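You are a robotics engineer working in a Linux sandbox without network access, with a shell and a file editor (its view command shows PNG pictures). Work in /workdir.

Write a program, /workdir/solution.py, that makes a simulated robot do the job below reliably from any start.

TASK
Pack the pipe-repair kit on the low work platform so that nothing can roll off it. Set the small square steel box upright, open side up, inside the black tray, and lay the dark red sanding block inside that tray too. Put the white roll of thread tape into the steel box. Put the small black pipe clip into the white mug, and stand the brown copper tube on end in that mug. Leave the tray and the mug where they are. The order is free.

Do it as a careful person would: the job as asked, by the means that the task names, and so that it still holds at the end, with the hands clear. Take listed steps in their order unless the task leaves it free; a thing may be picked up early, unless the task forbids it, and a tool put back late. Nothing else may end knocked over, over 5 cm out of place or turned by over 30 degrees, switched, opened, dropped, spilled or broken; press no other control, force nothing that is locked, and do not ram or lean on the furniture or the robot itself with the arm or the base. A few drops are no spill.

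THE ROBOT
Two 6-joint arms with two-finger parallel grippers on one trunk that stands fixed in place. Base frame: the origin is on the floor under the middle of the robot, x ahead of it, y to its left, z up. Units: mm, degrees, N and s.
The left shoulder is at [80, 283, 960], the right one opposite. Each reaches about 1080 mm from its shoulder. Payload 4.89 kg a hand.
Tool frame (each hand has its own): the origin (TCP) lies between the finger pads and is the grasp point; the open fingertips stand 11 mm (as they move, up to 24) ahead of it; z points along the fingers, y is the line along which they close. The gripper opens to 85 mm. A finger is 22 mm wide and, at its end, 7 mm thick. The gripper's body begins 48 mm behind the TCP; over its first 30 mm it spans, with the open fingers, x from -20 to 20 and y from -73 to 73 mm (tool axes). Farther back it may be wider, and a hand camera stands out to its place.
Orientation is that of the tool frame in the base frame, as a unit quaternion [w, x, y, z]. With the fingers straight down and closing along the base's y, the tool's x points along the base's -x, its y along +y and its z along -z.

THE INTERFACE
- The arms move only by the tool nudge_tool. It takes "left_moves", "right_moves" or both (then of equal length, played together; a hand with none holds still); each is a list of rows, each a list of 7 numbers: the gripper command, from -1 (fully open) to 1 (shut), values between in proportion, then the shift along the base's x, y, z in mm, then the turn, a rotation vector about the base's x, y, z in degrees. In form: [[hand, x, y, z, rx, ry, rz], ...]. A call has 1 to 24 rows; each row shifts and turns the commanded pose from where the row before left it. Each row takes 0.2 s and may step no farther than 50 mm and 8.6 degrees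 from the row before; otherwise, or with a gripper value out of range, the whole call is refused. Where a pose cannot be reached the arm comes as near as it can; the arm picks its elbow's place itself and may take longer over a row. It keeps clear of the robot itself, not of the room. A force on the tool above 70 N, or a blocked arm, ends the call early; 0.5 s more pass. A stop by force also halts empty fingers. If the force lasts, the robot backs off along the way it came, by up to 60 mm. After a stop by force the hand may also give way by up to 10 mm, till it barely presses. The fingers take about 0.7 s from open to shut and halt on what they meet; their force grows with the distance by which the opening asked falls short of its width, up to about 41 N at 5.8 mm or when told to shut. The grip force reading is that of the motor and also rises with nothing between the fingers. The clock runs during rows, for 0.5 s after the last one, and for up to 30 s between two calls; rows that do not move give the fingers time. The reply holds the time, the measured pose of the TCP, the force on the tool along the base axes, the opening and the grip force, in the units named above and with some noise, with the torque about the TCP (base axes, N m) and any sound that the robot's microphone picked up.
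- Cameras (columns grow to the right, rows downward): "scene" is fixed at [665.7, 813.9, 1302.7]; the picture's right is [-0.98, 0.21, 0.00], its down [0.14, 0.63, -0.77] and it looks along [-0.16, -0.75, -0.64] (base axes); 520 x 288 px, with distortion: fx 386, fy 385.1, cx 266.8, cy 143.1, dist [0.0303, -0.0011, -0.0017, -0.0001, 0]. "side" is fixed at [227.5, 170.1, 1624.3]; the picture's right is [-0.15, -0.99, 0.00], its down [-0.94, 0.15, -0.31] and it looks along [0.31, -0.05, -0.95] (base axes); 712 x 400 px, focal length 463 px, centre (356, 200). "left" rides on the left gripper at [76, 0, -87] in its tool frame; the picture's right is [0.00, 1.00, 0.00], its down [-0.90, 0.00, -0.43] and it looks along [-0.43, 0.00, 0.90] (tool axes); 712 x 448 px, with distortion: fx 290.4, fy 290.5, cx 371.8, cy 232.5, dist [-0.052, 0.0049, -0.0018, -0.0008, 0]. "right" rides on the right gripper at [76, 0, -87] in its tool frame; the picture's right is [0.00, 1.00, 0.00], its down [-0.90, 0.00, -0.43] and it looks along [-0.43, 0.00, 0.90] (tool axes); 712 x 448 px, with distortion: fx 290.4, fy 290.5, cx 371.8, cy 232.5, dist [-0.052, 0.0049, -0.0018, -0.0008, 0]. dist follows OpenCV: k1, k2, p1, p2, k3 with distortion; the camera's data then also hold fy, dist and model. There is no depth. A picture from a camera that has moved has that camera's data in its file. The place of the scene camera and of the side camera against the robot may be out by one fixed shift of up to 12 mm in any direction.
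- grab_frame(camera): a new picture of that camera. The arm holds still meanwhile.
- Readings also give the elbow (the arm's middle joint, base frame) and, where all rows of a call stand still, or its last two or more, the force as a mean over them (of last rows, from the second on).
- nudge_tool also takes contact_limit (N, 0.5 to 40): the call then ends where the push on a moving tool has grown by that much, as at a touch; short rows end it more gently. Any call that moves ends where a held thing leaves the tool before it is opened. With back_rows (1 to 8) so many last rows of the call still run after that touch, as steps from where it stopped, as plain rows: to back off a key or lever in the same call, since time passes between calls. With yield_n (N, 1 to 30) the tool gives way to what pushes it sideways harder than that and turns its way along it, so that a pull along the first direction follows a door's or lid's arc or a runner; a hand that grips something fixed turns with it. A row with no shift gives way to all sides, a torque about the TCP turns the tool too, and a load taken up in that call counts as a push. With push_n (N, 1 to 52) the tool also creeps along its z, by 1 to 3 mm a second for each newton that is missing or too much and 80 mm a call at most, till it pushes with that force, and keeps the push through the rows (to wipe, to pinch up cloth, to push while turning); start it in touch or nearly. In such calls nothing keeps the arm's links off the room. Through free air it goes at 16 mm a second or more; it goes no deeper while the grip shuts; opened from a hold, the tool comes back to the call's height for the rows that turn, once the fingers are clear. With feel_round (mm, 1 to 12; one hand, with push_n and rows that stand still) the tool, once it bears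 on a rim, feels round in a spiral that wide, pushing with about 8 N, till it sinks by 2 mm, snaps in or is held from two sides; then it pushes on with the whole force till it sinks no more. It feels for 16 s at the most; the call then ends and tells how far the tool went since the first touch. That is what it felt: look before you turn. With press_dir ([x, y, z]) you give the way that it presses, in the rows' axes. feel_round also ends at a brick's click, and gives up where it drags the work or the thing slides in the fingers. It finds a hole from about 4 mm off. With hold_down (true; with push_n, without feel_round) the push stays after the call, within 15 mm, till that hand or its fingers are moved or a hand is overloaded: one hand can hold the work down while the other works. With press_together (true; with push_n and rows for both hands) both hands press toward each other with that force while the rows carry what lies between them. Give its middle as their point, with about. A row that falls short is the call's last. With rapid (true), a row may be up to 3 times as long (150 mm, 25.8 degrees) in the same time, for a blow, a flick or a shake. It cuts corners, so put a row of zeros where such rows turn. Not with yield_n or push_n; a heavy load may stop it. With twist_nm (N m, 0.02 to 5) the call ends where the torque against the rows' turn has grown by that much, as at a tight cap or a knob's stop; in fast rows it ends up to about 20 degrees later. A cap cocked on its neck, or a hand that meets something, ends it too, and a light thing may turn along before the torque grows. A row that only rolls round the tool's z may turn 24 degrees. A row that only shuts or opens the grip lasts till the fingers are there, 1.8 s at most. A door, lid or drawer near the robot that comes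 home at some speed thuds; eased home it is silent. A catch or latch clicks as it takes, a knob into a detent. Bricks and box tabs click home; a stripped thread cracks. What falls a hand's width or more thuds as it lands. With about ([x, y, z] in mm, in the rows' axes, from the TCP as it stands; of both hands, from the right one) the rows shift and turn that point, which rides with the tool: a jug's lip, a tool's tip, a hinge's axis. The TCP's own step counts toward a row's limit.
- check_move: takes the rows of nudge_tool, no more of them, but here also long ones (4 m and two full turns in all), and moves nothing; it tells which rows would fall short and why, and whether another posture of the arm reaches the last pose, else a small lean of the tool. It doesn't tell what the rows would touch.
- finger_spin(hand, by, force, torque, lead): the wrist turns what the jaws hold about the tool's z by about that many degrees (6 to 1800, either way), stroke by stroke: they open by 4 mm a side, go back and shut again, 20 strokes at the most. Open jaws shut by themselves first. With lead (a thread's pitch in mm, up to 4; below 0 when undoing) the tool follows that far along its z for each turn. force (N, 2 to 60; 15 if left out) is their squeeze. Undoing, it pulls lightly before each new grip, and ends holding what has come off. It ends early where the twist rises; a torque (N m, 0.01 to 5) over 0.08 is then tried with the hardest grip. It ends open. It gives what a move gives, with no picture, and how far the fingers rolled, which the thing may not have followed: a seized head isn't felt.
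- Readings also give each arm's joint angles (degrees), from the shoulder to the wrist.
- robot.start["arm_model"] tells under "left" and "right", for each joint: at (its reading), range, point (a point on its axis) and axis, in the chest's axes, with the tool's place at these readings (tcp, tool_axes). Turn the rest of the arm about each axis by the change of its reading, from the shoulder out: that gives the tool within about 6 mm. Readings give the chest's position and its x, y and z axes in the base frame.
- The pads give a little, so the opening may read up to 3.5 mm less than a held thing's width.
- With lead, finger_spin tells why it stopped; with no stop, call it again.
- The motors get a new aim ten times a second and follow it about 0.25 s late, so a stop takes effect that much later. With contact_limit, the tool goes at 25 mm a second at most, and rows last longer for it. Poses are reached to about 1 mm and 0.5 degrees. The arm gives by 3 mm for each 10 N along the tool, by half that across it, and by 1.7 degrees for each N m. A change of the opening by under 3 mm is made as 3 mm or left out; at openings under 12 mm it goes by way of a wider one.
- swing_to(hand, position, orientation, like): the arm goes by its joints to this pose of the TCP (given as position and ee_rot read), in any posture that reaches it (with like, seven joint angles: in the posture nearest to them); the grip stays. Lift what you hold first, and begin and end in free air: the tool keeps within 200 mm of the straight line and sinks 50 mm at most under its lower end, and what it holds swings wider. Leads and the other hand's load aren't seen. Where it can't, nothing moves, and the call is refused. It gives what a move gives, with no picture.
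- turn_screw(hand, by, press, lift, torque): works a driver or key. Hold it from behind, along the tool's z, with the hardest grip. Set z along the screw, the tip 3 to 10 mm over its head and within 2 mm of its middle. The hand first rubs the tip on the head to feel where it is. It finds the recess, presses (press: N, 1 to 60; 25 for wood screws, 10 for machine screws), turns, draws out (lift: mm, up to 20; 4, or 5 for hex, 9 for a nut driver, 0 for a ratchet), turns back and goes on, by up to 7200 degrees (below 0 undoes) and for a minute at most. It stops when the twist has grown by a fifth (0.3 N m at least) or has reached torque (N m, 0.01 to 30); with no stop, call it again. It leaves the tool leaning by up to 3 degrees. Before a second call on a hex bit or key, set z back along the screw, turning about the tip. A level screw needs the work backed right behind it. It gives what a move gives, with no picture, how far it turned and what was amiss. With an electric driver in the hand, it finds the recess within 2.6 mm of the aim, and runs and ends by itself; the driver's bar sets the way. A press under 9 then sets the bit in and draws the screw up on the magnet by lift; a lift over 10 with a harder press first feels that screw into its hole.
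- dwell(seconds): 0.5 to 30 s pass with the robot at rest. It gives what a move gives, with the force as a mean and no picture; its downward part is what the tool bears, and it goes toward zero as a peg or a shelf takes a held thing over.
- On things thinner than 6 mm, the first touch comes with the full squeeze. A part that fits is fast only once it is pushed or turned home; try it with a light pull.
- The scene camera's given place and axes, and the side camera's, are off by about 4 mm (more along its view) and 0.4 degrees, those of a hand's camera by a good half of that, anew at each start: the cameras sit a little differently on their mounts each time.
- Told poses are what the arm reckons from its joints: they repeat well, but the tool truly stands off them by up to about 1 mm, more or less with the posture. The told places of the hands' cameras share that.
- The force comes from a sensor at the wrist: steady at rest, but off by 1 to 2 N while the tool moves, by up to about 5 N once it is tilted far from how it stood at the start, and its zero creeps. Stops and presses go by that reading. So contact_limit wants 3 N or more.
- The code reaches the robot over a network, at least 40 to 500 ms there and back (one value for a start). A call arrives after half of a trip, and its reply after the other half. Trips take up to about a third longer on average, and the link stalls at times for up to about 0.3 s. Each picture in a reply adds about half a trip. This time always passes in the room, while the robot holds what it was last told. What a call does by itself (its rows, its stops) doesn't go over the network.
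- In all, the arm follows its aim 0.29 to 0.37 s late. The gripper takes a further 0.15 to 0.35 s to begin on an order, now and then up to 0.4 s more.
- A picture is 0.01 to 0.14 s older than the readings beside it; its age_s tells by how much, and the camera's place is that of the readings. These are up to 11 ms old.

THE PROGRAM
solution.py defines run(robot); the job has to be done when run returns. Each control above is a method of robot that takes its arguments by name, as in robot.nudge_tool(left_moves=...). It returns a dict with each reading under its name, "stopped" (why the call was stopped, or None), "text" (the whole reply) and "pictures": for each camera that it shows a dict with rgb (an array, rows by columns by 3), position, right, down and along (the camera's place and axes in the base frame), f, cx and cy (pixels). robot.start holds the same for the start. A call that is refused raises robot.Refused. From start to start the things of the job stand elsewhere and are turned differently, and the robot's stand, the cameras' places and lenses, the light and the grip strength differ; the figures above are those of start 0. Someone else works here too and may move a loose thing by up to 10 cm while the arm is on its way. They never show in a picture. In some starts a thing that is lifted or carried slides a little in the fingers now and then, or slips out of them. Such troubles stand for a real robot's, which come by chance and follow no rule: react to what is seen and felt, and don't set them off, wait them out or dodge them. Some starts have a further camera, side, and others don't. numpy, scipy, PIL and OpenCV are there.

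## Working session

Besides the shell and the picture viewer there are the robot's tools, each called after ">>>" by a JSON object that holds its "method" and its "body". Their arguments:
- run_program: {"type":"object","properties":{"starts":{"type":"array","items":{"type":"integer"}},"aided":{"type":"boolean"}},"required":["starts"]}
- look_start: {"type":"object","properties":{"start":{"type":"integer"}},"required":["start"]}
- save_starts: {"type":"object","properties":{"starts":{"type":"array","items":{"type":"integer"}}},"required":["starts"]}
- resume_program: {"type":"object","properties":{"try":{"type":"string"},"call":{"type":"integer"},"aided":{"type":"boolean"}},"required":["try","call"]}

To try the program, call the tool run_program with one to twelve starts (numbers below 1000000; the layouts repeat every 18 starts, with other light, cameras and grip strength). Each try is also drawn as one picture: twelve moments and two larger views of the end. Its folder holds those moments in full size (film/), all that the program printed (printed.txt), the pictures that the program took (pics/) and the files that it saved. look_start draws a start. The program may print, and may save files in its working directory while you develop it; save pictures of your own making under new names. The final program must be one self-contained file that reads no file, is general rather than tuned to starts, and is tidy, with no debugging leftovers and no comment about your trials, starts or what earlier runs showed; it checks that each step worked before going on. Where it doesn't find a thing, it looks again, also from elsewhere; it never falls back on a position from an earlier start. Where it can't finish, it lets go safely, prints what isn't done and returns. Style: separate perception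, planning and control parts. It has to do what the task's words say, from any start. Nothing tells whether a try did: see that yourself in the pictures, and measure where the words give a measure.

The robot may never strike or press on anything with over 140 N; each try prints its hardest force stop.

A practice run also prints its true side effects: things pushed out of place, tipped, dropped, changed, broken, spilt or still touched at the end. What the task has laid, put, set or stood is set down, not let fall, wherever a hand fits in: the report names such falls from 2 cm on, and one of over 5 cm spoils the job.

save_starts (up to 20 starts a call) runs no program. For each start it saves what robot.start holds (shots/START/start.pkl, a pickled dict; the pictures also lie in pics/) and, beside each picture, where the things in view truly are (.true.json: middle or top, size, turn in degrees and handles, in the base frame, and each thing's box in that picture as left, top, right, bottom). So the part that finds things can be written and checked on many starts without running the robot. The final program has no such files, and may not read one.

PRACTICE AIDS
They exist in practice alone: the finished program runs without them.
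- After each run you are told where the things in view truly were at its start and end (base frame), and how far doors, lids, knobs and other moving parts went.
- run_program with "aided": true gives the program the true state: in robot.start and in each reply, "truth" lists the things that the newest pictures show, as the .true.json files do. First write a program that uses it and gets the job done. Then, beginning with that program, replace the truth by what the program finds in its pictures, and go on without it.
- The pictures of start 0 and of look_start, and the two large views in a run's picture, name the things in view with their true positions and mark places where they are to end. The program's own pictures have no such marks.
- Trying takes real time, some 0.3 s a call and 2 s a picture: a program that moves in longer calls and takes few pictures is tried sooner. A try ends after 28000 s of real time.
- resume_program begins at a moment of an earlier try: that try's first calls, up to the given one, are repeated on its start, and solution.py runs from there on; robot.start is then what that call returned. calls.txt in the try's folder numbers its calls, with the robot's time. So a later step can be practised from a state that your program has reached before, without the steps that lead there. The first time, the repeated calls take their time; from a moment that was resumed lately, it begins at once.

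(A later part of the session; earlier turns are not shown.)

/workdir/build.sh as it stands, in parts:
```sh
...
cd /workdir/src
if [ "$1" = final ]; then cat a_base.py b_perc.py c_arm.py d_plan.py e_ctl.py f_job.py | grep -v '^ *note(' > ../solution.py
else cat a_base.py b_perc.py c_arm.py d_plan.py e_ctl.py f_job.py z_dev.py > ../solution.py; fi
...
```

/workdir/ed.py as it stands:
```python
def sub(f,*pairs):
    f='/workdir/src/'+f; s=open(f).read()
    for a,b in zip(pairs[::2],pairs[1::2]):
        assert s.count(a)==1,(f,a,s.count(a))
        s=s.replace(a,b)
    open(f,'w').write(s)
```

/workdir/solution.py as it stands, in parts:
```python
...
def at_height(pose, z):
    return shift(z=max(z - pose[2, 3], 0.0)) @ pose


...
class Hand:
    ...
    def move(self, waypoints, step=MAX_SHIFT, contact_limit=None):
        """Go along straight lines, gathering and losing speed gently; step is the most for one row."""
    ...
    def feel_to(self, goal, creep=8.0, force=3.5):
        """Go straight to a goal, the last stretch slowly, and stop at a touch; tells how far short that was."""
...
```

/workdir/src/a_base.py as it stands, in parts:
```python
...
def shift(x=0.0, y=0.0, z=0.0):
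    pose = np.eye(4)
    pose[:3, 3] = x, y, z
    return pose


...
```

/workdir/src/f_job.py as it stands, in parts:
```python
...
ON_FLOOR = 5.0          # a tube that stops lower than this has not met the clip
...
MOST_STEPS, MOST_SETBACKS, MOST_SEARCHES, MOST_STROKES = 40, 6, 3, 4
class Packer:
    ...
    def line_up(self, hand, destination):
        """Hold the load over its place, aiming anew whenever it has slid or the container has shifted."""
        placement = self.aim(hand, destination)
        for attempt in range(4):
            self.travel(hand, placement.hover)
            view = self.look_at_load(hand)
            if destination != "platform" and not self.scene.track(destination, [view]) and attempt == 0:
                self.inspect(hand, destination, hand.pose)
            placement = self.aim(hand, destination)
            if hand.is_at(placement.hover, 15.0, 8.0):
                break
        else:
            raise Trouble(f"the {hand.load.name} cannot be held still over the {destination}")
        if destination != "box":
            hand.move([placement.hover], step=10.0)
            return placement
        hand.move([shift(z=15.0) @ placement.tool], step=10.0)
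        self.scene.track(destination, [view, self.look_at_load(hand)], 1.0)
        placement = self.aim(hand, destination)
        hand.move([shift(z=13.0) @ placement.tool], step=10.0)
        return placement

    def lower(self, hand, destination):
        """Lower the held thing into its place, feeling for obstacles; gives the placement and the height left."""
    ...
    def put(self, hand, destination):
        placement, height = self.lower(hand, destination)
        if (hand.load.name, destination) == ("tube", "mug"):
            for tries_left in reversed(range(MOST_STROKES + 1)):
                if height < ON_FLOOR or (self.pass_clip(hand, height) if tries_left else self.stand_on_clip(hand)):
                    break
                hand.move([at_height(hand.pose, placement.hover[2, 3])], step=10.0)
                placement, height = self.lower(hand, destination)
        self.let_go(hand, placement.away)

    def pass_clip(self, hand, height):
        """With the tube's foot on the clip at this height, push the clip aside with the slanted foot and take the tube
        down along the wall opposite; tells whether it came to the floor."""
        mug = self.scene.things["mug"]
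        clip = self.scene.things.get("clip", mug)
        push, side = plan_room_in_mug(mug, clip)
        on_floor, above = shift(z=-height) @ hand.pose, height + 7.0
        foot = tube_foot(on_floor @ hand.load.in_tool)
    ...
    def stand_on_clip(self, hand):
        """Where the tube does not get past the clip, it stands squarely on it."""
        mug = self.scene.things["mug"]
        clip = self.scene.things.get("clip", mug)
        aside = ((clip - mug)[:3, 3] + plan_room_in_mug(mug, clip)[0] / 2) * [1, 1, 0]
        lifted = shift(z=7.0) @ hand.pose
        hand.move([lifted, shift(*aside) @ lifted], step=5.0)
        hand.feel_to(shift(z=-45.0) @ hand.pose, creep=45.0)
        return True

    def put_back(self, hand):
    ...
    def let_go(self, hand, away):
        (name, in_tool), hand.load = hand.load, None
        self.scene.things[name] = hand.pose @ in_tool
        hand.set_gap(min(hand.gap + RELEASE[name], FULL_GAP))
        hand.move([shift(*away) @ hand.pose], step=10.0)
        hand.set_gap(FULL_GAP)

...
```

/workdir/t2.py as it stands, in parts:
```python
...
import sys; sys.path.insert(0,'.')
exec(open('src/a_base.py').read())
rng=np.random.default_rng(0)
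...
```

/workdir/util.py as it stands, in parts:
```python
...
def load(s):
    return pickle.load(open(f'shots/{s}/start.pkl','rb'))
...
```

```bash
cd /workdir; cat src/c_arm.py src/d_plan.py src/e_ctl.py
```

```text
# ======================================================================================
# Planning: what the arms can reach and what is in their way
# ======================================================================================

ArmState = namedtuple("ArmState", "spare roll links")


class Arm:
    """Closed-form kinematics of one arm in its elbow-up posture."""

    ROLL_LIMIT = 168.0
    SIDE_TILT_LIMIT = 62.0     # keeps the wrist away from its singular posture
    TRUNK_FRONT = 240.0        # the wrist stays ahead of this, clear of the trunk
    OTHER_ARM = 250.0          # and this far from the other shoulder

    def __init__(self, model, chest):
        point = np.array(model["point"]) + chest
        tcp, tool_z = np.array(model["tcp"]) + chest, np.array(model["tool_axes"][2])
        across = np.array(model["axis"][1])

        def length(a, b):
            return np.linalg.norm(np.cross(b - a, across))

        self.shoulder, self.other_shoulder = point[0], point[0] * [1, -1, 1]
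        self.upper, self.fore = length(point[1], point[3]), length(point[3], point[4])
        self.tool = (tcp - point[5]) @ tool_z
        wrist = tcp - self.tool * tool_z
        self.side = (wrist - self.shoulder) @ across
        self.knuckle = length(point[4], wrist)

    def solve(self, poses):
        """For each pose: the spare reach (negative where a limit is passed), the wrist's roll
        and points on the lower links."""
        y, z = poses[:, :3, 1], poses[:, :3, 2]
        wrist = poses[:, :3, 3] - self.tool * z
        rel = wrist - self.shoulder
        radius = np.maximum(np.hypot(rel[:, 0], rel[:, 1]), abs(self.side) + 1)
        azimuth = np.arctan2(rel[:, 1], rel[:, 0]) - np.arcsin(self.side / radius)
        across = np.stack([-np.sin(azimuth), np.cos(azimuth), 0 * azimuth], -1)
        knuckle_axis = unit(np.cross(z, across))
        knuckle = wrist - self.knuckle * knuckle_axis
        fore_end = knuckle - self.side * across
        span = fore_end - self.shoulder
        stretch = np.linalg.norm(span, axis=-1)
        zero = np.cross(knuckle_axis, z)
        roll = np.degrees(np.arctan2((np.cross(zero, y) * z).sum(-1), (zero * y).sum(-1)))
        side_tilt = np.degrees(np.arcsin(np.clip((z * across).sum(-1), -1, 1)))
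        links = np.stack([wrist, knuckle, (knuckle + fore_end) / 2, fore_end,
                          fore_end - 100 * unit(span)], 1)
        spare = np.min([self.upper + self.fore - 8 - stretch, stretch - 260,
                        links[:, :4, 0].min(1) - self.TRUNK_FRONT,
                        np.linalg.norm(links - self.other_shoulder, axis=-1).min(1) - self.OTHER_ARM,
                        2 * (self.ROLL_LIMIT - np.abs(roll)),
                        2 * (self.SIDE_TILT_LIMIT - np.abs(side_tilt))], axis=0)
        return ArmState(spare, roll, links)

    def line(self, start, goal, fractions):
        """Poses on the straight way to a goal; the tool rolls the way round that its wrist allows."""
        z0, z1 = start[:3, 2], goal[:3, 2]
        swing = unit(np.cross(z0, z1)) * angle_between(z0, z1)
        rest = inverse(turn(*swing) @ start) @ goal
        twist = heading(rest[:3, 0])
        rolls = self.solve(np.array([start, goal])).roll
        twist += 360 * round((rolls[1] - rolls[0] - twist) / 360)
        t = np.asarray(fractions, float)[:, None]
        poses = motions(t * np.r_[0, 0, 0, swing]) @ start @ motions(t * np.r_[0, 0, 0, 0, 0, twist])
        poses[:, :3, 3] = start[:3, 3] + t * (goal[:3, 3] - start[:3, 3])
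        return poses

    def extent(self, start, goal):
        """The length of that way and the angle turned on it."""
        poses = self.line(start, goal, np.linspace(0, 1, 5))
        angle = sum(np.linalg.norm(rotation_between(a, b)) for a, b in zip(poses, poses[1:]))
        return distance(start, goal), angle

    def sweep(self, waypoints):
        """Closely spaced poses along a path."""
        parts = []
        for start, goal in zip(waypoints, waypoints[1:]):
            length, angle = self.extent(start, goal)
            parts.append(self.line(start, goal, np.linspace(0, 1, 2 + int(max(length / 15, angle / 6)))))
        return np.concatenate(parts)


def hand_spheres(gap):
    """The gripper with its camera as spheres (x, y, z, radius) in the tool frame."""
    tip, inner = tip_reach(gap), gap / 2
    outer = inner + PAD_THICKNESS
    profile = [(inner, tip), ((inner + outer) / 2, tip), (outer, tip), (inner, tip - 10), (outer, tip - 10),
               (outer + 1, tip - 20), (inner + 18, tip - 32), (inner + 27, tip - 43), (inner + 32, tip - 52)]
    spheres = [(x, side * y, z, 0.0) for y, z in profile for side in (-1, 1)
               for x in np.linspace(-0.5, 0.5, 5) * PAD_WIDTH]
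    spheres += [(0, y, -66, 22) for y in (-52, -26, 0, 26, 52)]
    spheres += [(0, side * (inner + 14), -42, 18) for side in (-1, 1)]
    spheres += [(0, 0, z, 45) for z in (-110, -150, -190)]
    spheres += [(52, 0, -105, 25), (80, -10, -100, 30), (80, 10, -100, 30)]
    return np.array(spheres, float)


def load_spheres(load):
    """The thing in the hand as spheres in the tool frame."""
    half = SIZE[load.name] / 2
    if load.name == "tube":
        radius = half[1]
        points = np.linspace(radius - half[0], half[0] - radius, 16)[:, None] * [1.0, 0.0, 0.0]
    else:
        radius = 0.0
        rim = ring(half[0], 16) if load.name == "tape" else frame_points(half[0], half[1], 6)
        points = np.concatenate([rim + z * UP for z in (-half[2], half[2])] + [[-half[2] * UP]])
    return np.c_[apply(load.in_tool, points), np.full(len(points), radius)]


def frame_points(half_x, half_y, per_side):
    t = np.linspace(-1, 1, per_side)
    return np.array([p for s in t for e in (-1, 1) for p in ((s * half_x, e * half_y, 0), (e * half_x, s * half_y, 0))])


def clearance(arm, poses, gap, things, load=None):
    """For each tool pose, the least distance from hand, wrist and load to the given things."""
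    spheres = hand_spheres(gap)
    if load:
        spheres = np.concatenate([spheres, load_spheres(load)])
    links = arm.solve(poses).links
    centres = np.concatenate([apply(poses, spheres[:, :3]), links], 1)
    radii = np.r_[spheres[:, 3], np.full(links.shape[1], 60.0)]
    least = np.full(len(poses), 999.0)
    for name, pose in things.items():
        least = np.minimum(least, (surface_distance(name, pose, centres) - radii).min(1))
    return least


def lowest_point(arm, poses, gap, load=None):
    """For each tool pose, the height of the lowest point of hand, wrist and load."""
    spheres = hand_spheres(gap)
    if load:
        spheres = np.concatenate([spheres, load_spheres(load)])
    hand = (apply(poses, spheres[:, :3])[..., 2] - spheres[:, 3]).min(1)
    return np.minimum(hand, arm.solve(poses).links[..., 2].min(1) - 60.0)


def at_height(pose, z):
    return shift(z=max(z - pose[2, 3], 0.0)) @ pose


def plan_route(arm, start, goal, gap, things, ground, load=None):
    """The lowest path up, across and down that stays in reach and clear of the things."""
    margin = 12.0
    low = max(start[2, 3], goal[2, 3])
    for rise, pull in itertools.product(range(-1, 18), (0.0, 50.0, 120.0)):
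        a, b = (start, goal) if rise < 0 else (at_height(start, low + 20 * rise), at_height(goal, low + 20 * rise))
        across = [a, b]
        if pull:
            middle = arm.line(a, b, [0.5])[0]
            across.insert(1, shift(*pull * unit((arm.shoulder - middle[:3, 3]) * [1, 1, 0])) @ middle)
        path = [start] + across + [goal]
        if arm.solve(arm.sweep(path)).spare.min() < min(arm.solve(start[None]).spare[0] - 2, -2):
            continue
        poses = arm.sweep(across)
        if (clearance(arm, poses, gap, things, load).min() > margin
                and lowest_point(arm, poses, gap, load).min() > ground + margin):
            return path[1:]
    return None


# ======================================================================================
# Planning: where to look from, how to take a thing and where to set it down
# ======================================================================================

Grasp = namedtuple("Grasp", "in_thing width opening cost")      # in_thing: the tool's pose in the thing's frame
Placement = namedtuple("Placement", "tool hover away cost")     # away: the hand's shift after letting go
Plan = namedtuple("Plan", "hand name destination grasp placement cost")

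LIFT = 50.0             # how far above a grasp the hand comes in and leaves
LEAST_ROOM = 2.0        # between the hand and anything that it is not to touch
LEAST_SPARE = 3.0
CLIP_LEAN = 15.0        # of the fingers in the mug: their tips are near its wall, their wide links in its middle
CLIP_ASIDE = 9.5        # from the mug's axis: it then lands without striking the wall
RELEASE = {"box": 8.0, "block": 6.0, "tape": 8.0, "clip": 7.0, "tube": 24.0}    # how far the jaws open to let go
VIEWING = {"tray": (290.0, 110.0), "tube": (260.0, 110.0), "mug": (160.0, 44.0), "clip": (160.0, 70.0)}


def shortfall(value, wanted):
    return np.maximum(wanted - value, 0.0)


def plan_views(arm, name, target, like, things, ground, load=None):
    """Two tool poses, side by side, that show a target point from above, turned as little as may be from like."""
    height, baseline = VIEWING.get(name, (190.0, 80.0))
    middles, costs = [], []
    for yaw, lean, ahead, extra in itertools.product(range(0, 360, 15), (0, -15, -30, 15), (0.2, 0.4), (0, 45, 100)):
        depth = height + extra
        middle = level(target, yaw) @ turn(y=lean) @ FINGERS_DOWN @ shift(ahead * depth - CAMERA[0], 0, -CAMERA[2] - depth)
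        middles.append(middle)
        costs.append(0.3 * abs(lean) + 30 * ahead + 0.2 * extra + 0.08 * np.linalg.norm(rotation_between(middle, like)))
    pairs = np.array(middles)[:, None] @ np.array([shift(y=-baseline / 2), shift(y=baseline / 2)])
    poses = pairs.reshape(-1, 4, 4)
    good = ((arm.solve(poses).spare > LEAST_SPARE) & (lowest_point(arm, poses, FULL_GAP, load) > ground + 15)
            & (clearance(arm, poses, FULL_GAP, things, load) > 20)).reshape(-1, 2).all(1)
    if not good.any():
        return None
    return sorted(pairs[good][np.argmin(np.array(costs)[good])], key=lambda pose: distance(pose, like))


def grasp_shapes(name):
    """Ways to hold a thing: the tool's pose in its frame, the width between the pads, and a cost."""
    half = SIZE[name] / 2

    def tool(yaw, along, above_bottom, lean, width, flip=0):
        height = above_bottom - half[2] + PAD_WIDTH / 2 * abs(np.sin(np.radians(lean)))
        return (turn(z=yaw) @ shift(along, 0, height) @ turn(y=lean) @ FINGERS_DOWN
                @ turn(z=flip) @ shift(z=-tip_reach(width)))

    if name == "tube":      # the fingers slant towards the end that is to be the foot
        for yaw, along, slant, flip in itertools.product((0, 180), (10, 30, 50), (0, 12, 25, 35, 45), (0, 180)):
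            camera_at_foot = bool(flip)
            if camera_at_foot or slant <= 25:     # else the camera would look along the tube
                cost = 0.2 * along + (0.4 * (45 - slant) if camera_at_foot else 30.0)
                yield tool(yaw, -along, 4.0, -slant, SIZE[name][1], flip), SIZE[name][1], cost
        return
    yaws = {"block": (0, 180), "tape": range(0, 360, 15)}.get(name, (0, 90, 180, 270))
    alongs = {"block": (0, -14, 14, -28, 28), "box": (0, -14, 14)}.get(name, (0,))
    leans = np.linspace(-30, 30, 9 if name == "clip" else 7)
    for yaw, along, lean in itertools.product(yaws, alongs, leans):
        width = SIZE[name][0 if yaw % 180 else 1]
        slant = PAD_WIDTH / 2 * abs(np.sin(np.radians(lean)))
        above_bottom = {"tape": max(7.5 - slant, 3.0), "clip": 3.5}.get(name, 6.0)
        cost = 0.3 * abs(along) + 0.35 * abs(lean)
        if name == "clip":      # it is to hang level from leaning fingers, with its open side to the mug's middle
            cost = 0.6 * abs(abs(lean) - CLIP_LEAN) + (0.0 if lean * np.sin(np.radians(yaw)) > 1 else 15.0)
        yield tool(yaw, along, above_bottom, lean, width), width, cost


def plan_grasps(arm, name, scene):
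    """The grasps of a thing that are in reach and clear of the others, best first."""
    pose, others = scene.things[name], scene.others(name)
    ground = pose[2, 3] - half_height(name, pose)
    shapes = list(grasp_shapes(name))
    grasps = []
    for width, margin in itertools.product({shape[1] for shape in shapes}, (7.0, 3.5)):
        in_thing, _, costs = map(np.array, zip(*(shape for shape in shapes if shape[1] == width)))
        opening = min(width + 2 * margin, FULL_GAP)
        tools = pose @ in_thing
        state = arm.solve(tools)
        spare = np.minimum(state.spare, arm.solve(shift(z=LIFT) @ tools).spare)
        room = np.minimum(clearance(arm, tools, opening, others), clearance(arm, tools, width, others))
        good = ((spare > LEAST_SPARE) & (room > LEAST_ROOM) & (lowest_point(arm, tools, width) > ground + LEAST_ROOM)
                & (clearance(arm, tools, opening, {name: pose}) > LEAST_ROOM))
        costs = costs + (7.0 - margin) * 1.5 + 1.5 * shortfall(room, 10) + 0.2 * shortfall(spare, 25) + 0.02 * np.abs(state.roll)
        for failed in scene.failed_grasps:
            alike = (np.linalg.norm((tools - failed)[:, :3, 3], axis=1) < 20) & (np.abs(tools[:, :3, 1] @ failed[:3, 1]) > 0.9)
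            costs += 8.0 * alike
        grasps += [Grasp(held, width, opening, cost) for held, cost in zip(in_thing[good], costs[good])]
    return sorted(grasps, key=lambda grasp: grasp.cost)


def load_of(name, grasp):
    """The thing as it will sit in the hand. A tube's x axis is made to point to its foot, away from the fingers."""
    in_tool = inverse(grasp.in_thing)
    if name == "tube" and in_tool[:3, 3] @ in_tool[:3, 0] < 0:
        in_tool = in_tool @ turn(z=180)
    return Load(name, in_tool)


def free_poses(name, poses, things, room):
    """Which of these poses of a thing keep that much room to all other things."""
    spheres = load_spheres(Load(name, np.eye(4)))
    least = np.full(len(poses), 999.0)
    for other, pose in without(things, name).items():
        least = np.minimum(least, (surface_distance(other, pose, apply(poses, spheres[:, :3])) - spheres[:, 3]).min(1))
    return least > room


def tray_places(load, things):
    """The box goes to one end of the tray, by choice that near the tape; the block lies across the other end."""
    name, tray = load.name, things["tray"]
    z = FLOOR["tray"] + (SIZE[name][2] - SIZE["tray"][2]) / 2
    alongs, yaws = ((50,), (0, 90, 180, 270)) if name == "box" else ((34, 39, 44, 50), (90, 270))
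    options = list(itertools.product((-1, 1), alongs, (0, -10, 10), yaws))
    poses = np.array([tray @ level((end * along, across, z), yaw) for end, along, across, yaw in options])
    nearness = np.linalg.norm(poses[:, :3, 3] - things.get("tape", tray)[:3, 3], axis=1)
    nearness = (nearness - nearness.mean()) * (0.06 if name == "box" else -0.06)
    costs = nearness - nearness.min() + [0.1 * abs(across) for _, _, across, _ in options]
    free = free_poses(name, poses, without(things, "mug"), 5.0)     # its handle cannot reach into the tray
    return poses[free] @ inverse(load.in_tool), costs[free]


def box_places(load, things, gap):
    """The tape goes down the middle of the box, between its lugs, till the fingertips are just above the rim."""
    box = things["box"]
    z = floor_of("box", box) + SIZE["tape"][2] / 2
    tools = np.array([level((*box[:2, 3], z), yaw) for yaw in range(0, 360, 15)]) @ inverse(load.in_tool)
    tips = apply(tools[0], hand_spheres(gap)[:, :3])[:, 2].min()
    return shift(z=shortfall(tips, top_of("box", box) + 1.5)) @ tools, np.zeros(len(tools))


def clip_places(load, things):
    """The clip goes as deep into the mug as the fingers do, and to one side, to leave the tube room to stand."""
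    rim = np.r_[things["mug"][:2, 3], top_of("mug", things["mug"])]
    tools, costs = [], []
    for yaw, lean, depth in itertools.product(range(0, 360, 20), (-CLIP_LEAN, CLIP_LEAN), range(14, 50, 2)):
        tool = level(rim, yaw) @ shift(-np.sign(lean) * CLIP_ASIDE, 0, -depth) @ turn(y=lean) @ FINGERS_DOWN
        tools.append(tool @ shift(*-load.in_tool[:3, 3]))
        costs.append(1.5 * (50 - depth) + 0.5 * angle_between((tool @ load.in_tool)[:3, 2], UP))
    return np.array(tools), np.array(costs)


def tube_places(load, things):
    """The tube goes down the middle of the mug, upright."""
    middle = (*things["mug"][:2, 3], floor_of("mug", things["mug"]) + SIZE["tube"][0] / 2)
    poses = np.array([level(middle, yaw) @ turn(y=90) for yaw in range(0, 360, 10)])
    return poses @ inverse(load.in_tool), np.zeros(len(poses))


def plan_room_in_mug(mug, clip):
    """The shift of the clip that leaves the tube most room on the mug's floor, and the side on which that room is."""
    outline_points = frame_points(*SIZE["clip"][:2] / 2, 14)
    edges = np.concatenate([apply(clip, outline_points + z * UP) for z in SIZE["clip"][2] * np.array([-0.5, 0.5])])
    shifts = np.array(list(itertools.product(range(-16, 17), range(-16, 17), [0])), float)
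    edges = (edges - mug[:3, 3] + shifts[:, None])[..., :2]
    reach = np.linalg.norm(edges, axis=-1).max(1)
    sides = ring(1.0, 48)
    spots = sides[:, None, :2] * (MUG_BORE[0] - SIZE["tube"][1] / 2)
    room = np.array([np.linalg.norm(spot - edges, axis=-1).min(1) for spot in spots]) - SIZE["tube"][1] / 2
    merit = np.minimum(room, 3.0) + 0.05 * room - 0.25 * np.linalg.norm(shifts, axis=1) - 2.0 * shortfall(MUG_BORE[0], reach)
    side, best = np.unravel_index(merit.argmax(), merit.shape)
    return shifts[best], sides[side]


def platform_places(load, things, platform):
    """Free places on the platform, by choice near its middle."""
    name = load.name
    points = platform.grid(30.0, -45.0, SIZE[name][2] / 2).reshape(-1, 3)
    poses = np.array([level(point, yaw) for point in points for yaw in range(0, 360, 30)])
    ends = apply(poses, np.array([[-0.3, 0, 0], [0.3, 0, 0]]) * SIZE[name])
    good = platform.inset(ends.reshape(-1, 3)).reshape(-1, 2).min(1) > 30
    poses = poses[good & free_poses(name, poses, things, 16.0)]
    costs = 0.05 * np.linalg.norm(poses[:, :3, 3] - platform.pose[:3, 3], axis=1) + 8 * ~free_poses(name, poses, things, 28.0)
    return poses @ inverse(load.in_tool), costs


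def plan_placements(arm, load, width, destination, scene, start):
    """The ways to set the held thing down at a destination, best first; start is where the tool comes from."""
    name, things = load.name, scene.others(load.name)
    if destination == "platform":
        tools, costs = platform_places(load, things, scene.platform)
    elif destination == "tray":
        tools, costs = tray_places(load, things)
    elif destination == "box":
        tools, costs = box_places(load, things, width)
        del things["box"]
    else:
        tools, costs = (clip_places if name == "clip" else tube_places)(load, things)
    if not len(tools):
        return []
    entry = away = np.tile(UP * LIFT, (len(tools), 1))
    if destination == "mug" and name == "clip":
        entry = away = -70.0 * tools[:, :3, 2]
    elif destination == "mug":
        entry, away = np.tile(UP * (SIZE["mug"][2] + 22.0), (len(tools), 1)), -110.0 * tools[:, :3, 2]
    hovers, exits = tools.copy(), tools.copy()
    hovers[:, :3, 3] += entry
    exits[:, :3, 3] += away
    state = arm.solve(tools)
    spare = np.min([state.spare, arm.solve(hovers).spare, arm.solve(exits).spare], axis=0)
    near = spare > LEAST_SPARE
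    if not near.any():
        return []
    tools, hovers, away, costs, spare, roll = (v[near] for v in (tools, hovers, away, costs, spare, state.roll))
    room = np.minimum(clearance(arm, tools, width + RELEASE[name], things), clearance(arm, tools, width, things))
    good = (room > LEAST_ROOM) & (lowest_point(arm, tools, width) > scene.platform.z + LEAST_ROOM)
    travel = np.linalg.norm(hovers[:, :3, 3] - start[:3, 3], axis=1)
    swing = np.degrees(np.arccos(np.clip(hovers[:, :3, 2] @ start[:3, 2], -1, 1)))
    costs = (costs + (0.0 if name == "clip" else 1.0) * shortfall(room, 10) + 0.2 * shortfall(spare, 25) + 0.01 * travel
             + 0.03 * swing + 0.03 * np.abs(roll - arm.solve(start[None]).roll[0]))
    return sorted(map(Placement, tools[good], hovers[good], away[good], costs[good]), key=lambda placement: placement.cost)


def plan_transfers(hands, name, destination, scene):
    """Ways, each of hand, grasp and placement, to bring a thing to a destination, best first."""
    def ways(hand):
        for grasp in plan_grasps(hand.arm, name, scene):
            start = scene.things[name] @ grasp.in_thing
            placements = plan_placements(hand.arm, load_of(name, grasp), grasp.width, destination, scene, start)
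            if placements:
                yield Plan(hand, name, destination, grasp, placements[0], grasp.cost + placements[0].cost)

    return sorted((plan for hand in hands for plan in itertools.islice(ways(hand), 8)), key=lambda plan: plan.cost)


def is_packed(name, things):
    """Whether a thing is where the task wants it."""
    container = DESTINATION[name]
    if name not in things or container not in things:
        return False
    pose, holder = things[name], things[container]
    local = inverse(holder) @ pose
    if name == "tube":
        foot = tube_foot(local)
        return pose[2, 0] < -0.8 and np.hypot(*foot[:2]) < MUG_BORE[0] and foot[2] < 0
    if name == "clip":
        return np.hypot(*local[:2, 3]) < MUG_BORE[0] and local[2, 3] < SIZE["mug"][2] / 2
    corners = apply(local, np.concatenate(footprint(name)))
    inside = box_distance(corners[:, :2], SIZE[container][:2] / 2).max() < 0
    return inside and top_of(name, pose) < floor_of(container, holder) + SIZE[name][2] + 6.5


def plan_next(hands, names, scene, setbacks):
    """The next transfer among these things: that with fewest setbacks and most room, and the tall tube last.
    If there is none, one that may make room for the others."""
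    ready = [name for name in names if not set(COMES_AFTER.get(name, [])) & set(names)]
    plans = [plan for name in ready for plan in plan_transfers(hands, name, DESTINATION[name], scene)[:1]]
    if plans or not ready:
        return min(plans, key=lambda plan: (plan.name == "tube", setbacks[plan.name], plan.grasp.cost), default=None)
    moves = [(name, "platform") for name in names]
    if {"box", "block"} & set(ready):
        moves += [(name, "tray") for name in ("box", "block") if is_packed(name, scene.things)]

    def urgency(move):
        return setbacks[move[0]], min(distance(scene.things[move[0]], scene.things[name]) for name in ready)

    return next((plan for name, destination in sorted(moves, key=urgency)
                 for plan in plan_transfers(hands, name, destination, scene)), None)


# ======================================================================================
# Control
# ======================================================================================

class Touched(Trouble):
    """A guarded move met something."""


class Rig:
    """The robot with its newest readings."""

    def __init__(self, robot):
        self.robot = robot
        self.readings = robot.start
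        chest = np.array(robot.start["chest position"])
        self.hands = [Hand(self, side, Arm(robot.start["arm_model"][side], chest)) for side in ("left", "right")]

    def call(self, tool, **arguments):
        try:
            reply = getattr(self.robot, tool)(**arguments)
        except self.robot.Refused as refusal:
            raise Trouble(f"{tool} was refused: {refusal}") from refusal
        if "left_position" in reply:
            self.readings = reply
        return reply


class Hand:
    """One arm with its gripper and camera."""

    MAX_ROWS, MAX_SHIFT, MAX_TURN = 24, 48.0, 8.2

    def __init__(self, rig, side, arm):
        self.rig, self.side, self.arm = rig, side, arm
        self.command = -1.0
        self.load = None
        self.taken_at = None        # the tool's pose where the load was picked up
        self.mount = np.zeros(3)    # correction of the camera's told place, in the tool frame
        self.white = None           # the platform's tones as this camera last saw them

    @property
    def pose(self):
        w, x, y, z = self.rig.readings[f"{self.side}_ee_rot"]
        pose = shift(*self.rig.readings[f"{self.side}_position"])
        pose[:3, :3] = Rotation.from_quat([x, y, z, w]).as_matrix()
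        return pose

    @property
    def gap(self):
        return float(self.rig.readings[f"{self.side}_finger_gap"])

    def is_at(self, pose, within, angle):
        return distance(self.pose, pose) < within and np.linalg.norm(rotation_between(self.pose, pose)) < angle

    def look(self):
        picture = self.rig.call("grab_frame", camera=self.side)["pictures"][self.side]
        return View(picture, self.pose, self.gap, self.mount, self.load)

    def set_gap(self, gap):
        self.command = float(np.clip(1 - 2 * gap / FULL_GAP, -1, 1))
        self._nudge([[self.command] + [0.0] * 6] * 3)

    def reaches(self, waypoints):
        """Whether the robot itself finds that the hand can follow a path."""
        poses = [self.pose]
        for goal in waypoints:
            count = 1 + int(self.arm.extent(poses[-1], goal)[1] / 45)
            poses += list(self.arm.line(poses[-1], goal, np.arange(1, count + 1) / count))
        return "fall short" not in self.rig.call("check_move", **{f"{self.side}_moves": self._rows(poses)})["text"]

    def move(self, waypoints, step=MAX_SHIFT, contact_limit=None):
        """Go along straight lines, gathering and losing speed gently; step is the most for one row."""
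        poses = [self.pose]
        for goal in waypoints:
            length, angle = self.arm.extent(poses[-1], goal)
            count = int(np.ceil(max(length / step, angle / self.MAX_TURN, 1e-6)))
            speeds = np.r_[0.5, np.ones(count - 1), 0.5] if step > 12 and count > 1 else np.ones(count)
            if length > 0.15 or angle > 0.1:
                poses += list(self.arm.line(poses[-1], goal, np.cumsum(speeds) / speeds.sum()))
        rows = self._rows(poses)
        options = {"contact_limit": contact_limit} if contact_limit else {}
        for first in range(0, len(rows), self.MAX_ROWS):
            self._nudge(rows[first:first + self.MAX_ROWS], **options)
        if not self.is_at(poses[-1], 6.0, 3.0):
            raise Trouble(f"the {self.side} hand fell short of its aim")

    def feel_to(self, goal, creep=8.0, force=3.5):
        """Go straight to a goal, the last stretch slowly, and stop at a touch; tells how far short that was."""
        length = distance(self.pose, goal)
        try:
            if length > creep + 2:
                self.move(self.arm.line(self.pose, goal, [1 - creep / length]), step=5.0, contact_limit=force + 1.5)
            self.move([goal], step=1.5, contact_limit=force)
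        except Touched:
            return distance(self.pose, goal)
        return 0.0

    def _rows(self, poses):
        return [[self.command, *(b - a)[:3, 3].tolist(), *rotation_between(a, b).tolist()] for a, b in zip(poses, poses[1:])]

    def _nudge(self, rows, **options):
        stopped = self.rig.call("nudge_tool", **{f"{self.side}_moves": rows}, **options)["stopped"] or ""
        if self.load and ("left the tool" in stopped or self.gap < 10):
            name, self.load = self.load.name, None
            raise Trouble(f"the {name} slipped out of the fingers")
        if "as much as was asked" in stopped:
            raise Touched(f"the {self.side} hand met something")
        if stopped:
            raise Trouble(stopped)
```

```bash
cd /workdir; cp -r src src_v3; cat ed.py; python - <<'EOF'
from ed import sub
sub('f_job.py', '''        if (hand.load.name, destination) == ("tube", "mug"):
            for tries_left in reversed(range(MOST_STROKES + 1)):
                if height < ON_FLOOR or (self.pass_clip(hand, height) if tries_left else self.stand_on_clip(hand)):
                    break
                hand.move([at_height(hand.pose, placement.hover[2, 3])], step=10.0)
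                placement, height = self.lower(hand, destination)
        self.let_go(hand, placement.away)
''', '''        if (hand.load.name, destination) == ("tube", "mug"):
            placement = self.seat_tube(hand, placement, height)
        self.let_go(hand, placement.away)

    def seat_tube(self, hand, placement, height):
        """Work the tube down past the clip, beginning again from above whenever it is held up; gives its placement."""
        for _ in range(MOST_STROKES):
            if height < ON_FLOOR or self.pass_clip(hand, height):
                return placement
            hand.move([at_height(hand.pose, placement.hover[2, 3])], step=10.0)
            placement, height = self.lower(hand, "mug")
        if height >= ON_FLOOR:
            self.stand_on_clip(hand)
        return placement
''')
sub('f_job.py', '''        hand.feel_to(shift(z=-45.0) @ hand.pose, creep=45.0)
        return True
''', '''        hand.feel_to(shift(z=-45.0) @ hand.pose, creep=45.0)
''')
sub('f_job.py', '''        """Hold the load over its place, aiming anew whenever it has slid or the container has shifted."""
''', '''        """Hold the load over its place, aiming anew whenever it has slid or the container has shifted.
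        The box leaves little room, so it gets one more look from just above."""
''')
open('src/a_base.py','a').write('\n\n')
EOF
for f in a_base b_perc c_arm d_plan e_ctl f_job; do tail -c 30 src/$f.py | xxd | tail -1; done
./build.sh final; wc -l solution.py; awk 'length>135' solution.py | wc -l; grep -n "note(\|start [0-9]\|trial\|debug" solution.py; grep -n -B4 '^# ====' solution.py | grep -v '^--' | head -80; python -m pyflakes solution.py 2>&1 | head
```

```text
def sub(f,*pairs):
    f='/workdir/src/'+f; s=open(f).read()
    for a,b in zip(pairs[::2],pairs[1::2]):
        assert s.count(a)==1,(f,a,s.count(a))
        s=s.replace(a,b)
    open(f,'w').write(s)
1704 solution.py
0
11-import numpy as np
12-from scipy import ndimage
13-from scipy.spatial.transform import Rotation
14-
15:# ======================================================================================
16-# The kit and the gripper
17:# ======================================================================================
57-class Trouble(Exception):
58-    """A step did not go as planned; the scene has to be looked at afresh."""
59-
60-
61:# ======================================================================================
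62-# Geometry
63:# ======================================================================================
205-    """The middle of the end that the tube's x axis points to."""
206-    return pose[:3, 3] + pose[:3, 0] * SIZE["tube"][0] / 2
207-
208-
209:# ======================================================================================
210-# Perception: pictures
211:# ======================================================================================
396-        covariance = covariance + np.diag(spread ** 2) / 50
397-    return best, float(top)
398-
399-
400:# ======================================================================================
401-# Perception: outlines of the things, and fitting them to pictures
402:# ======================================================================================
537-    fill = sum(m.fill(pose) for m in last) / max(sum(len(m.points) for m in last), 1)
538-    return Match(pose, best, float(fill), max(m.seen for m in last))
539-
540-
541:# ======================================================================================
542-# Perception: the platform, and searching it for things
543:# ======================================================================================
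652-        cv2.circle(best, (int(column), int(row)), int(max(SIZE[name][1] / 2, 20) / cell), -9, -1)
653-    return found
654-
655-
656:# ======================================================================================
657-# Perception: what is known of the scene
658:# ======================================================================================
791-        return Load(name, inverse(view.tool) @ best.pose)
792-    return view.load
793-
794-
795:# ======================================================================================
796-# Planning: what the arms can reach and what is in their way
797:# ======================================================================================
955-            return path[1:]
956-    return None
957-
958-
959:# ======================================================================================
960-# Planning: where to look from, how to take a thing and where to set it down
961:# ======================================================================================
1215-    return next((plan for name, destination in sorted(moves, key=urgency)
1216-                 for plan in plan_transfers(hands, name, destination, scene)), None)
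1217-
1218-
1219:# ======================================================================================
1220-# Control
1221:# ======================================================================================
1326-        if stopped:
1327-            raise Trouble(stopped)
1328-
1329-
1330:# ======================================================================================
1331-# The job
1332:# ======================================================================================
python3.13: No module named pyflakesbash: xxd: command not found
bash: xxd: command not found
bash: xxd: command not found
bash: xxd: command not found
bash: xxd: command not found
bash: xxd: command not found
```

>>> {"method": "run_program", "body": {"starts": [200,201,202,203,204,205,206,207,208,209,210,211]}}

```text
start 200: the program ran to its end; ended at 324 s after 198 calls; force stops 0; side effects: none; picture: runs/029_start200/film.png
truly, at the start (base frame, mm): steel back box middle [630.0, -53.0, 581.0], turned -45.0 degrees; tray top [607.0, 143.0, 573.0], turned -45.0 degrees; abrasive block middle [742.0, 48.0, 581.0], turned -147.0 degrees; thread tape roll middle [882.0, -119.0, 577.0], turned -12.0 degrees; steel back box top [630.0, -53.0, 572.0], turned -45.0 degrees; 20 mm black clip middle [869.0, -36.0, 575.0], turned 89.0 degrees; site mug top [451.0, 245.0, 575.0], turned 27.0 degrees; tarnished copper pipe middle [800.0, -200.0, 582.0], turned -38.0 degrees; patterned mug middle [468.0, 253.0, 622.0], turned 27.0 degrees; paperwork tray middle [607.0, 143.0, 586.0], turned -45.0 degrees
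truly, at the end (base frame, mm): steel back box middle [640.0, 107.0, 586.0], turned -45.0 degrees; tray top [607.0, 142.0, 574.0], turned -45.0 degrees; abrasive block middle [587.0, 177.0, 586.0], turned -135.0 degrees; thread tape roll middle [645.0, 108.0, 586.0], turned 3.0 degrees; steel back box top [640.0, 107.0, 577.0], turned -45.0 degrees; 20 mm black clip middle [464.0, 246.0, 582.0], turned 100.0 degrees; site mug top [452.0, 244.0, 576.0], turned 28.0 degrees; tarnished copper pipe middle [439.0, 239.0, 696.0], turned -150.0 degrees
The kit is packed.

start 201: the program ran to its end; ended at 319 s after 210 calls; force stops 0; side effects: none; picture: runs/029_start201/film.png
truly, at the start (base frame, mm): steel back box middle [776.0, 68.0, 581.0], turned -122.0 degrees; tray top [651.0, 201.0, 573.0], turned 112.0 degrees; abrasive block middle [813.0, -78.0, 581.0], turned 41.0 degrees; thread tape roll middle [694.0, -142.0, 577.0], turned -45.0 degrees; steel back box top [776.0, 68.0, 572.0], turned -122.0 degrees; 20 mm black clip middle [922.0, -134.0, 575.0], turned 62.0 degrees; site mug top [468.0, 307.0, 575.0], turned -113.0 degrees; tarnished copper pipe middle [800.0, -184.0, 582.0], turned -45.0 degrees; patterned mug middle [461.0, 290.0, 622.0], turned -113.0 degrees; paperwork tray middle [651.0, 201.0, 586.0], turned 112.0 degrees
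truly, at the end (base frame, mm): steel back box middle [668.0, 154.0, 586.0], turned -158.0 degrees; tray top [649.0, 200.0, 573.0], turned 112.0 degrees; abrasive block middle [636.0, 235.0, 586.0], turned 22.0 degrees; thread tape roll middle [669.0, 147.0, 585.0], turned -15.0 degrees; steel back box top [668.0, 154.0, 576.0], turned -158.0 degrees; 20 mm black clip middle [480.0, 310.0, 582.0], turned 103.0 degrees; site mug top [468.0, 307.0, 576.0], turned -112.0 degrees; tarnished copper pipe middle [455.0, 301.0, 696.0], turned -149.0 degrees
The kit is packed.

start 202: the program ran to its end; ended at 334 s after 198 calls; force stops 0; side effects: none; picture: runs/029_start202/film.png
truly, at the start (base frame, mm): steel back box middle [536.0, -47.0, 581.0], turned 136.0 degrees; tray top [619.0, 104.0, 573.0], turned 133.0 degrees; abrasive block middle [798.0, -70.0, 581.0], turned 57.0 degrees; thread tape roll middle [712.0, -13.0, 577.0], turned -64.0 degrees; steel back box top [536.0, -47.0, 572.0], turned 136.0 degrees; 20 mm black clip middle [819.0, -200.0, 575.0], turned -151.0 degrees; site mug top [484.0, 205.0, 575.0], turned 127.0 degrees; tarnished copper pipe middle [900.0, -199.0, 582.0], turned -44.0 degrees; patterned mug middle [473.0, 220.0, 622.0], turned 127.0 degrees; paperwork tray middle [619.0, 104.0, 586.0], turned 133.0 degrees
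truly, at the end (base frame, mm): steel back box middle [651.0, 66.0, 586.0], turned 133.0 degrees; tray top [618.0, 103.0, 573.0], turned 133.0 degrees; abrasive block middle [599.0, 137.0, 586.0], turned 44.0 degrees; thread tape roll middle [650.0, 65.0, 585.0], turned -62.0 degrees; steel back box top [651.0, 66.0, 576.0], turned 133.0 degrees; 20 mm black clip middle [487.0, 193.0, 582.0], turned -165.0 degrees; site mug top [484.0, 206.0, 576.0], turned 127.0 degrees; tarnished copper pipe middle [484.0, 221.0, 696.0], turned -147.0 degrees
The kit is packed.

start 203: the program ran to its end; ended at 323 s after 199 calls; force stops 0; side effects: none; picture: runs/029_start203/film.png
truly, at the start (base frame, mm): steel back box middle [623.0, -64.0, 581.0], turned 126.0 degrees; tray top [626.0, 153.0, 573.0], turned -120.0 degrees; abrasive block middle [738.0, -6.0, 581.0], turned 24.0 degrees; thread tape roll middle [698.0, -117.0, 577.0], turned -131.0 degrees; steel back box top [623.0, -64.0, 572.0], turned 126.0 degrees; 20 mm black clip middle [842.0, -20.0, 575.0], turned 178.0 degrees; site mug top [545.0, 361.0, 575.0], turned -43.0 degrees; tarnished copper pipe middle [873.0, -192.0, 582.0], turned 25.0 degrees; patterned mug middle [559.0, 349.0, 621.0], turned -43.0 degrees; paperwork tray middle [626.0, 153.0, 586.0], turned -120.0 degrees
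truly, at the end (base frame, mm): steel back box middle [599.0, 107.0, 586.0], turned 149.0 degrees; tray top [625.0, 153.0, 573.0], turned -121.0 degrees; abrasive block middle [643.0, 182.0, 586.0], turned -30.0 degrees; thread tape roll middle [603.0, 110.0, 585.0], turned -120.0 degrees; steel back box top [599.0, 107.0, 576.0], turned 149.0 degrees; 20 mm black clip middle [542.0, 366.0, 581.0], turned -162.0 degrees; site mug top [545.0, 355.0, 575.0], turned -40.0 degrees; tarnished copper pipe middle [551.0, 341.0, 695.0], turned -153.0 degrees
The kit is packed.

start 204: the program ran to its end; ended at 544 s after 264 calls; force stops 0; side effects: none; picture: runs/029_start204/film.png
truly, at the start (base frame, mm): steel back box middle [535.0, -36.0, 581.0], turned 35.0 degrees; tray top [638.0, 178.0, 573.0], turned 39.0 degrees; abrasive block middle [715.0, 13.0, 581.0], turned -114.0 degrees; thread tape roll middle [659.0, -178.0, 577.0], turned -45.0 degrees; steel back box top [535.0, -36.0, 572.0], turned 35.0 degrees; 20 mm black clip middle [867.0, -125.0, 575.0], turned -169.0 degrees; site mug top [457.0, 264.0, 575.0], turned -169.0 degrees; tarnished copper pipe middle [763.0, -176.0, 582.0], turned -43.0 degrees; patterned mug middle [439.0, 261.0, 622.0], turned -169.0 degrees; paperwork tray middle [638.0, 178.0, 586.0], turned 39.0 degrees
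truly, at the end (base frame, mm): steel back box middle [597.0, 142.0, 587.0], turned 38.0 degrees; tray top [635.0, 174.0, 574.0], turned 38.0 degrees; abrasive block middle [666.0, 198.0, 586.0], turned -52.0 degrees; thread tape roll middle [597.0, 141.0, 587.0], turned -21.0 degrees; steel back box top [597.0, 142.0, 578.0], turned 38.0 degrees; 20 mm black clip middle [458.0, 263.0, 584.0], turned -98.0 degrees; site mug top [457.0, 250.0, 578.0], turned -175.0 degrees; tarnished copper pipe middle [454.0, 237.0, 698.0], turned 29.0 degrees
The kit is packed.

start 205: the program ran to its end; ended at 373 s after 231 calls; force stops 0; side effects: none; picture: runs/029_start205/film.png
truly, at the start (base frame, mm): steel back box middle [794.0, -81.0, 581.0], turned 130.0 degrees; tray top [636.0, 123.0, 573.0], turned -133.0 degrees; abrasive block middle [757.0, 54.0, 581.0], turned -159.0 degrees; thread tape roll middle [871.0, -141.0, 577.0], turned -125.0 degrees; steel back box top [794.0, -81.0, 572.0], turned 130.0 degrees; 20 mm black clip middle [669.0, -137.0, 575.0], turned -163.0 degrees; site mug top [523.0, 277.0, 575.0], turned 153.0 degrees; tarnished copper pipe middle [800.0, -184.0, 582.0], turned -45.0 degrees; patterned mug middle [507.0, 286.0, 622.0], turned 153.0 degrees; paperwork tray middle [636.0, 123.0, 586.0], turned -133.0 degrees
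truly, at the end (base frame, mm): steel back box middle [600.0, 84.0, 586.0], turned 137.0 degrees; tray top [636.0, 122.0, 573.0], turned -133.0 degrees; abrasive block middle [658.0, 149.0, 586.0], turned 137.0 degrees; thread tape roll middle [595.0, 78.0, 586.0], turned -112.0 degrees; steel back box top [600.0, 84.0, 576.0], turned 137.0 degrees; 20 mm black clip middle [515.0, 284.0, 581.0], turned -128.0 degrees; site mug top [524.0, 277.0, 575.0], turned 153.0 degrees; tarnished copper pipe middle [537.0, 268.0, 695.0], turned -149.0 degrees
Trouble: the fingers did not get hold of the tape.
The kit is packed.

start 206: the program ran to its end; ended at 301 s after 198 calls; force stops 0; side effects: none; picture: runs/029_start206/film.png
truly, at the start (base frame, mm): steel back box middle [611.0, -117.0, 581.0], turned 137.0 degrees; tray top [625.0, 166.0, 573.0], turned 30.0 degrees; abrasive block middle [705.0, -45.0, 581.0], turned -132.0 degrees; thread tape roll middle [561.0, 10.0, 577.0], turned 149.0 degrees; steel back box top [611.0, -117.0, 572.0], turned 137.0 degrees; 20 mm black clip middle [747.0, -271.0, 575.0], turned -145.0 degrees; site mug top [515.0, 279.0, 575.0], turned 22.0 degrees; tarnished copper pipe middle [851.0, -197.0, 582.0], turned 89.0 degrees; patterned mug middle [533.0, 286.0, 621.0], turned 22.0 degrees; paperwork tray middle [625.0, 166.0, 586.0], turned 30.0 degrees
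truly, at the end (base frame, mm): steel back box middle [585.0, 132.0, 586.0], turned 120.0 degrees; tray top [623.0, 165.0, 573.0], turned 30.0 degrees; abrasive block middle [654.0, 184.0, 585.0], turned -60.0 degrees; thread tape roll middle [588.0, 132.0, 585.0], turned 157.0 degrees; steel back box top [585.0, 132.0, 576.0], turned 120.0 degrees; 20 mm black clip middle [508.0, 280.0, 581.0], turned -108.0 degrees; site mug top [520.0, 276.0, 575.0], turned 24.0 degrees; tarnished copper pipe middle [534.0, 271.0, 695.0], turned -150.0 degrees
The kit is packed.

start 207: the program ran to its end; ended at 346 s after 213 calls; force stops 0; side effects: none; picture: runs/029_start207/film.png
truly, at the start (base frame, mm): steel back box middle [665.0, -17.0, 581.0], turned -45.0 degrees; tray top [643.0, 178.0, 573.0], turned -45.0 degrees; abrasive block middle [814.0, 59.0, 581.0], turned -128.0 degrees; thread tape roll middle [774.0, -70.0, 577.0], turned -100.0 degrees; steel back box top [665.0, -17.0, 572.0], turned -45.0 degrees; 20 mm black clip middle [880.0, -28.0, 575.0], turned 52.0 degrees; site mug top [486.0, 337.0, 575.0], turned -131.0 degrees; tarnished copper pipe middle [905.0, -136.0, 582.0], turned 38.0 degrees; patterned mug middle [474.0, 323.0, 622.0], turned -131.0 degrees; paperwork tray middle [643.0, 178.0, 586.0], turned -45.0 degrees
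truly, at the end (base frame, mm): steel back box middle [676.0, 141.0, 587.0], turned -45.0 degrees; tray top [642.0, 177.0, 574.0], turned -45.0 degrees; abrasive block middle [616.0, 205.0, 587.0], turned -135.0 degrees; thread tape roll middle [674.0, 142.0, 586.0], turned -80.0 degrees; steel back box top [676.0, 141.0, 577.0], turned -45.0 degrees; 20 mm black clip middle [494.0, 338.0, 583.0], turned 93.0 degrees; site mug top [482.0, 338.0, 577.0], turned -130.0 degrees; tarnished copper pipe middle [467.0, 337.0, 697.0], turned -150.0 degrees
The kit is packed.

start 208: the program ran to its end; ended at 318 s after 199 calls; force stops 0; side effects: none; picture: runs/029_start208/film.png
truly, at the start (base frame, mm): steel back box middle [634.0, -77.0, 581.0], turned 37.0 degrees; tray top [673.0, 203.0, 573.0], turned 29.0 degrees; abrasive block middle [747.0, -11.0, 581.0], turned 147.0 degrees; thread tape roll middle [875.0, -127.0, 577.0], turned 35.0 degrees; steel back box top [634.0, -77.0, 572.0], turned 37.0 degrees; 20 mm black clip middle [830.0, -74.0, 575.0], turned -155.0 degrees; site mug top [530.0, 301.0, 575.0], turned 52.0 degrees; tarnished copper pipe middle [800.0, -184.0, 582.0], turned -45.0 degrees; patterned mug middle [541.0, 315.0, 621.0], turned 52.0 degrees; paperwork tray middle [673.0, 203.0, 586.0], turned 29.0 degrees
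truly, at the end (base frame, mm): steel back box middle [627.0, 168.0, 586.0], turned 29.0 degrees; tray top [672.0, 202.0, 573.0], turned 29.0 degrees; abrasive block middle [701.0, 219.0, 585.0], turned 119.0 degrees; thread tape roll middle [630.0, 163.0, 585.0], turned 62.0 degrees; steel back box top [627.0, 168.0, 576.0], turned 29.0 degrees; 20 mm black clip middle [521.0, 308.0, 581.0], turned -135.0 degrees; site mug top [529.0, 300.0, 575.0], turned 52.0 degrees; tarnished copper pipe middle [540.0, 289.0, 695.0], turned -150.0 degrees
The kit is packed.

start 209: the program ran to its end; ended at 332 s after 212 calls; force stops 0; side effects: none; picture: runs/029_start209/film.png
truly, at the start (base frame, mm): steel back box middle [637.0, -1.0, 581.0], turned -45.0 degrees; tray top [710.0, 212.0, 573.0], turned -114.0 degrees; abrasive block middle [812.0, 57.0, 581.0], turned 178.0 degrees; thread tape roll middle [711.0, -47.0, 577.0], turned -124.0 degrees; steel back box top [637.0, -1.0, 572.0], turned -45.0 degrees; 20 mm black clip middle [953.0, -148.0, 575.0], turned -18.0 degrees; site mug top [529.0, 321.0, 575.0], turned 26.0 degrees; tarnished copper pipe middle [883.0, -64.0, 582.0], turned 32.0 degrees; patterned mug middle [546.0, 329.0, 622.0], turned 26.0 degrees; paperwork tray middle [710.0, 212.0, 586.0], turned -114.0 degrees
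truly, at the end (base frame, mm): steel back box middle [690.0, 165.0, 586.0], turned -24.0 degrees; tray top [708.0, 210.0, 573.0], turned -114.0 degrees; abrasive block middle [722.0, 242.0, 586.0], turned 156.0 degrees; thread tape roll middle [689.0, 166.0, 585.0], turned -110.0 degrees; steel back box top [690.0, 165.0, 576.0], turned -24.0 degrees; 20 mm black clip middle [529.0, 312.0, 582.0], turned 7.0 degrees; site mug top [527.0, 324.0, 576.0], turned 23.0 degrees; tarnished copper pipe middle [527.0, 339.0, 696.0], turned -149.0 degrees
The kit is packed.

start 210: the program ran to its end; ended at 327 s after 211 calls; force stops 0; side effects: none; picture: runs/029_start210/film.png
truly, at the start (base frame, mm): steel back box middle [630.0, -53.0, 581.0], turned -45.0 degrees; tray top [664.0, 172.0, 573.0], turned -45.0 degrees; abrasive block middle [773.0, 36.0, 581.0], turned -92.0 degrees; thread tape roll middle [694.0, -142.0, 577.0], turned -45.0 degrees; steel back box top [630.0, -53.0, 572.0], turned -45.0 degrees; 20 mm black clip middle [871.0, -141.0, 575.0], turned -107.0 degrees; site mug top [435.0, 278.0, 575.0], turned -132.0 degrees; tarnished copper pipe middle [813.0, -44.0, 582.0], turned 53.0 degrees; patterned mug middle [422.0, 264.0, 622.0], turned -132.0 degrees; paperwork tray middle [664.0, 172.0, 586.0], turned -45.0 degrees
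truly, at the end (base frame, mm): steel back box middle [694.0, 139.0, 586.0], turned 45.0 degrees; tray top [662.0, 170.0, 573.0], turned -45.0 degrees; abrasive block middle [632.0, 202.0, 586.0], turned -135.0 degrees; thread tape roll middle [694.0, 138.0, 585.0], turned -31.0 degrees; steel back box top [694.0, 138.0, 576.0], turned 45.0 degrees; 20 mm black clip middle [428.0, 269.0, 582.0], turned -39.0 degrees; site mug top [436.0, 278.0, 576.0], turned -133.0 degrees; tarnished copper pipe middle [448.0, 289.0, 696.0], turned -150.0 degrees
The kit is packed.

start 211: the program ran to its end; ended at 340 s after 202 calls; force stops 0; side effects: none; picture: runs/029_start211/film.png
truly, at the start (base frame, mm): steel back box middle [651.0, -25.0, 581.0], turned 134.0 degrees; tray top [607.0, 143.0, 573.0], turned -45.0 degrees; abrasive block middle [794.0, 52.0, 581.0], turned 118.0 degrees; thread tape roll middle [694.0, -142.0, 577.0], turned -45.0 degrees; steel back box top [651.0, -25.0, 572.0], turned 134.0 degrees; 20 mm black clip middle [906.0, -98.0, 575.0], turned 115.0 degrees; site mug top [585.0, 384.0, 575.0], turned -110.0 degrees; tarnished copper pipe middle [856.0, -167.0, 582.0], turned 147.0 degrees; patterned mug middle [579.0, 366.0, 621.0], turned -110.0 degrees
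truly, at the end (base frame, mm): steel back box middle [639.0, 105.0, 587.0], turned 135.0 degrees; tray top [605.0, 141.0, 575.0], turned -45.0 degrees; abrasive block middle [574.0, 174.0, 587.0], turned 45.0 degrees; thread tape roll middle [637.0, 106.0, 587.0], turned -36.0 degrees; steel back box top [639.0, 105.0, 578.0], turned 135.0 degrees; 20 mm black clip middle [583.0, 391.0, 590.0], turned -150.0 degrees; site mug top [589.0, 383.0, 576.0], turned -111.0 degrees; tarnished copper pipe middle [605.0, 382.0, 695.0], turned 30.0 degrees; patterned mug middle [583.0, 366.0, 622.0], turned -111.0 degrees
The kit is packed.
```

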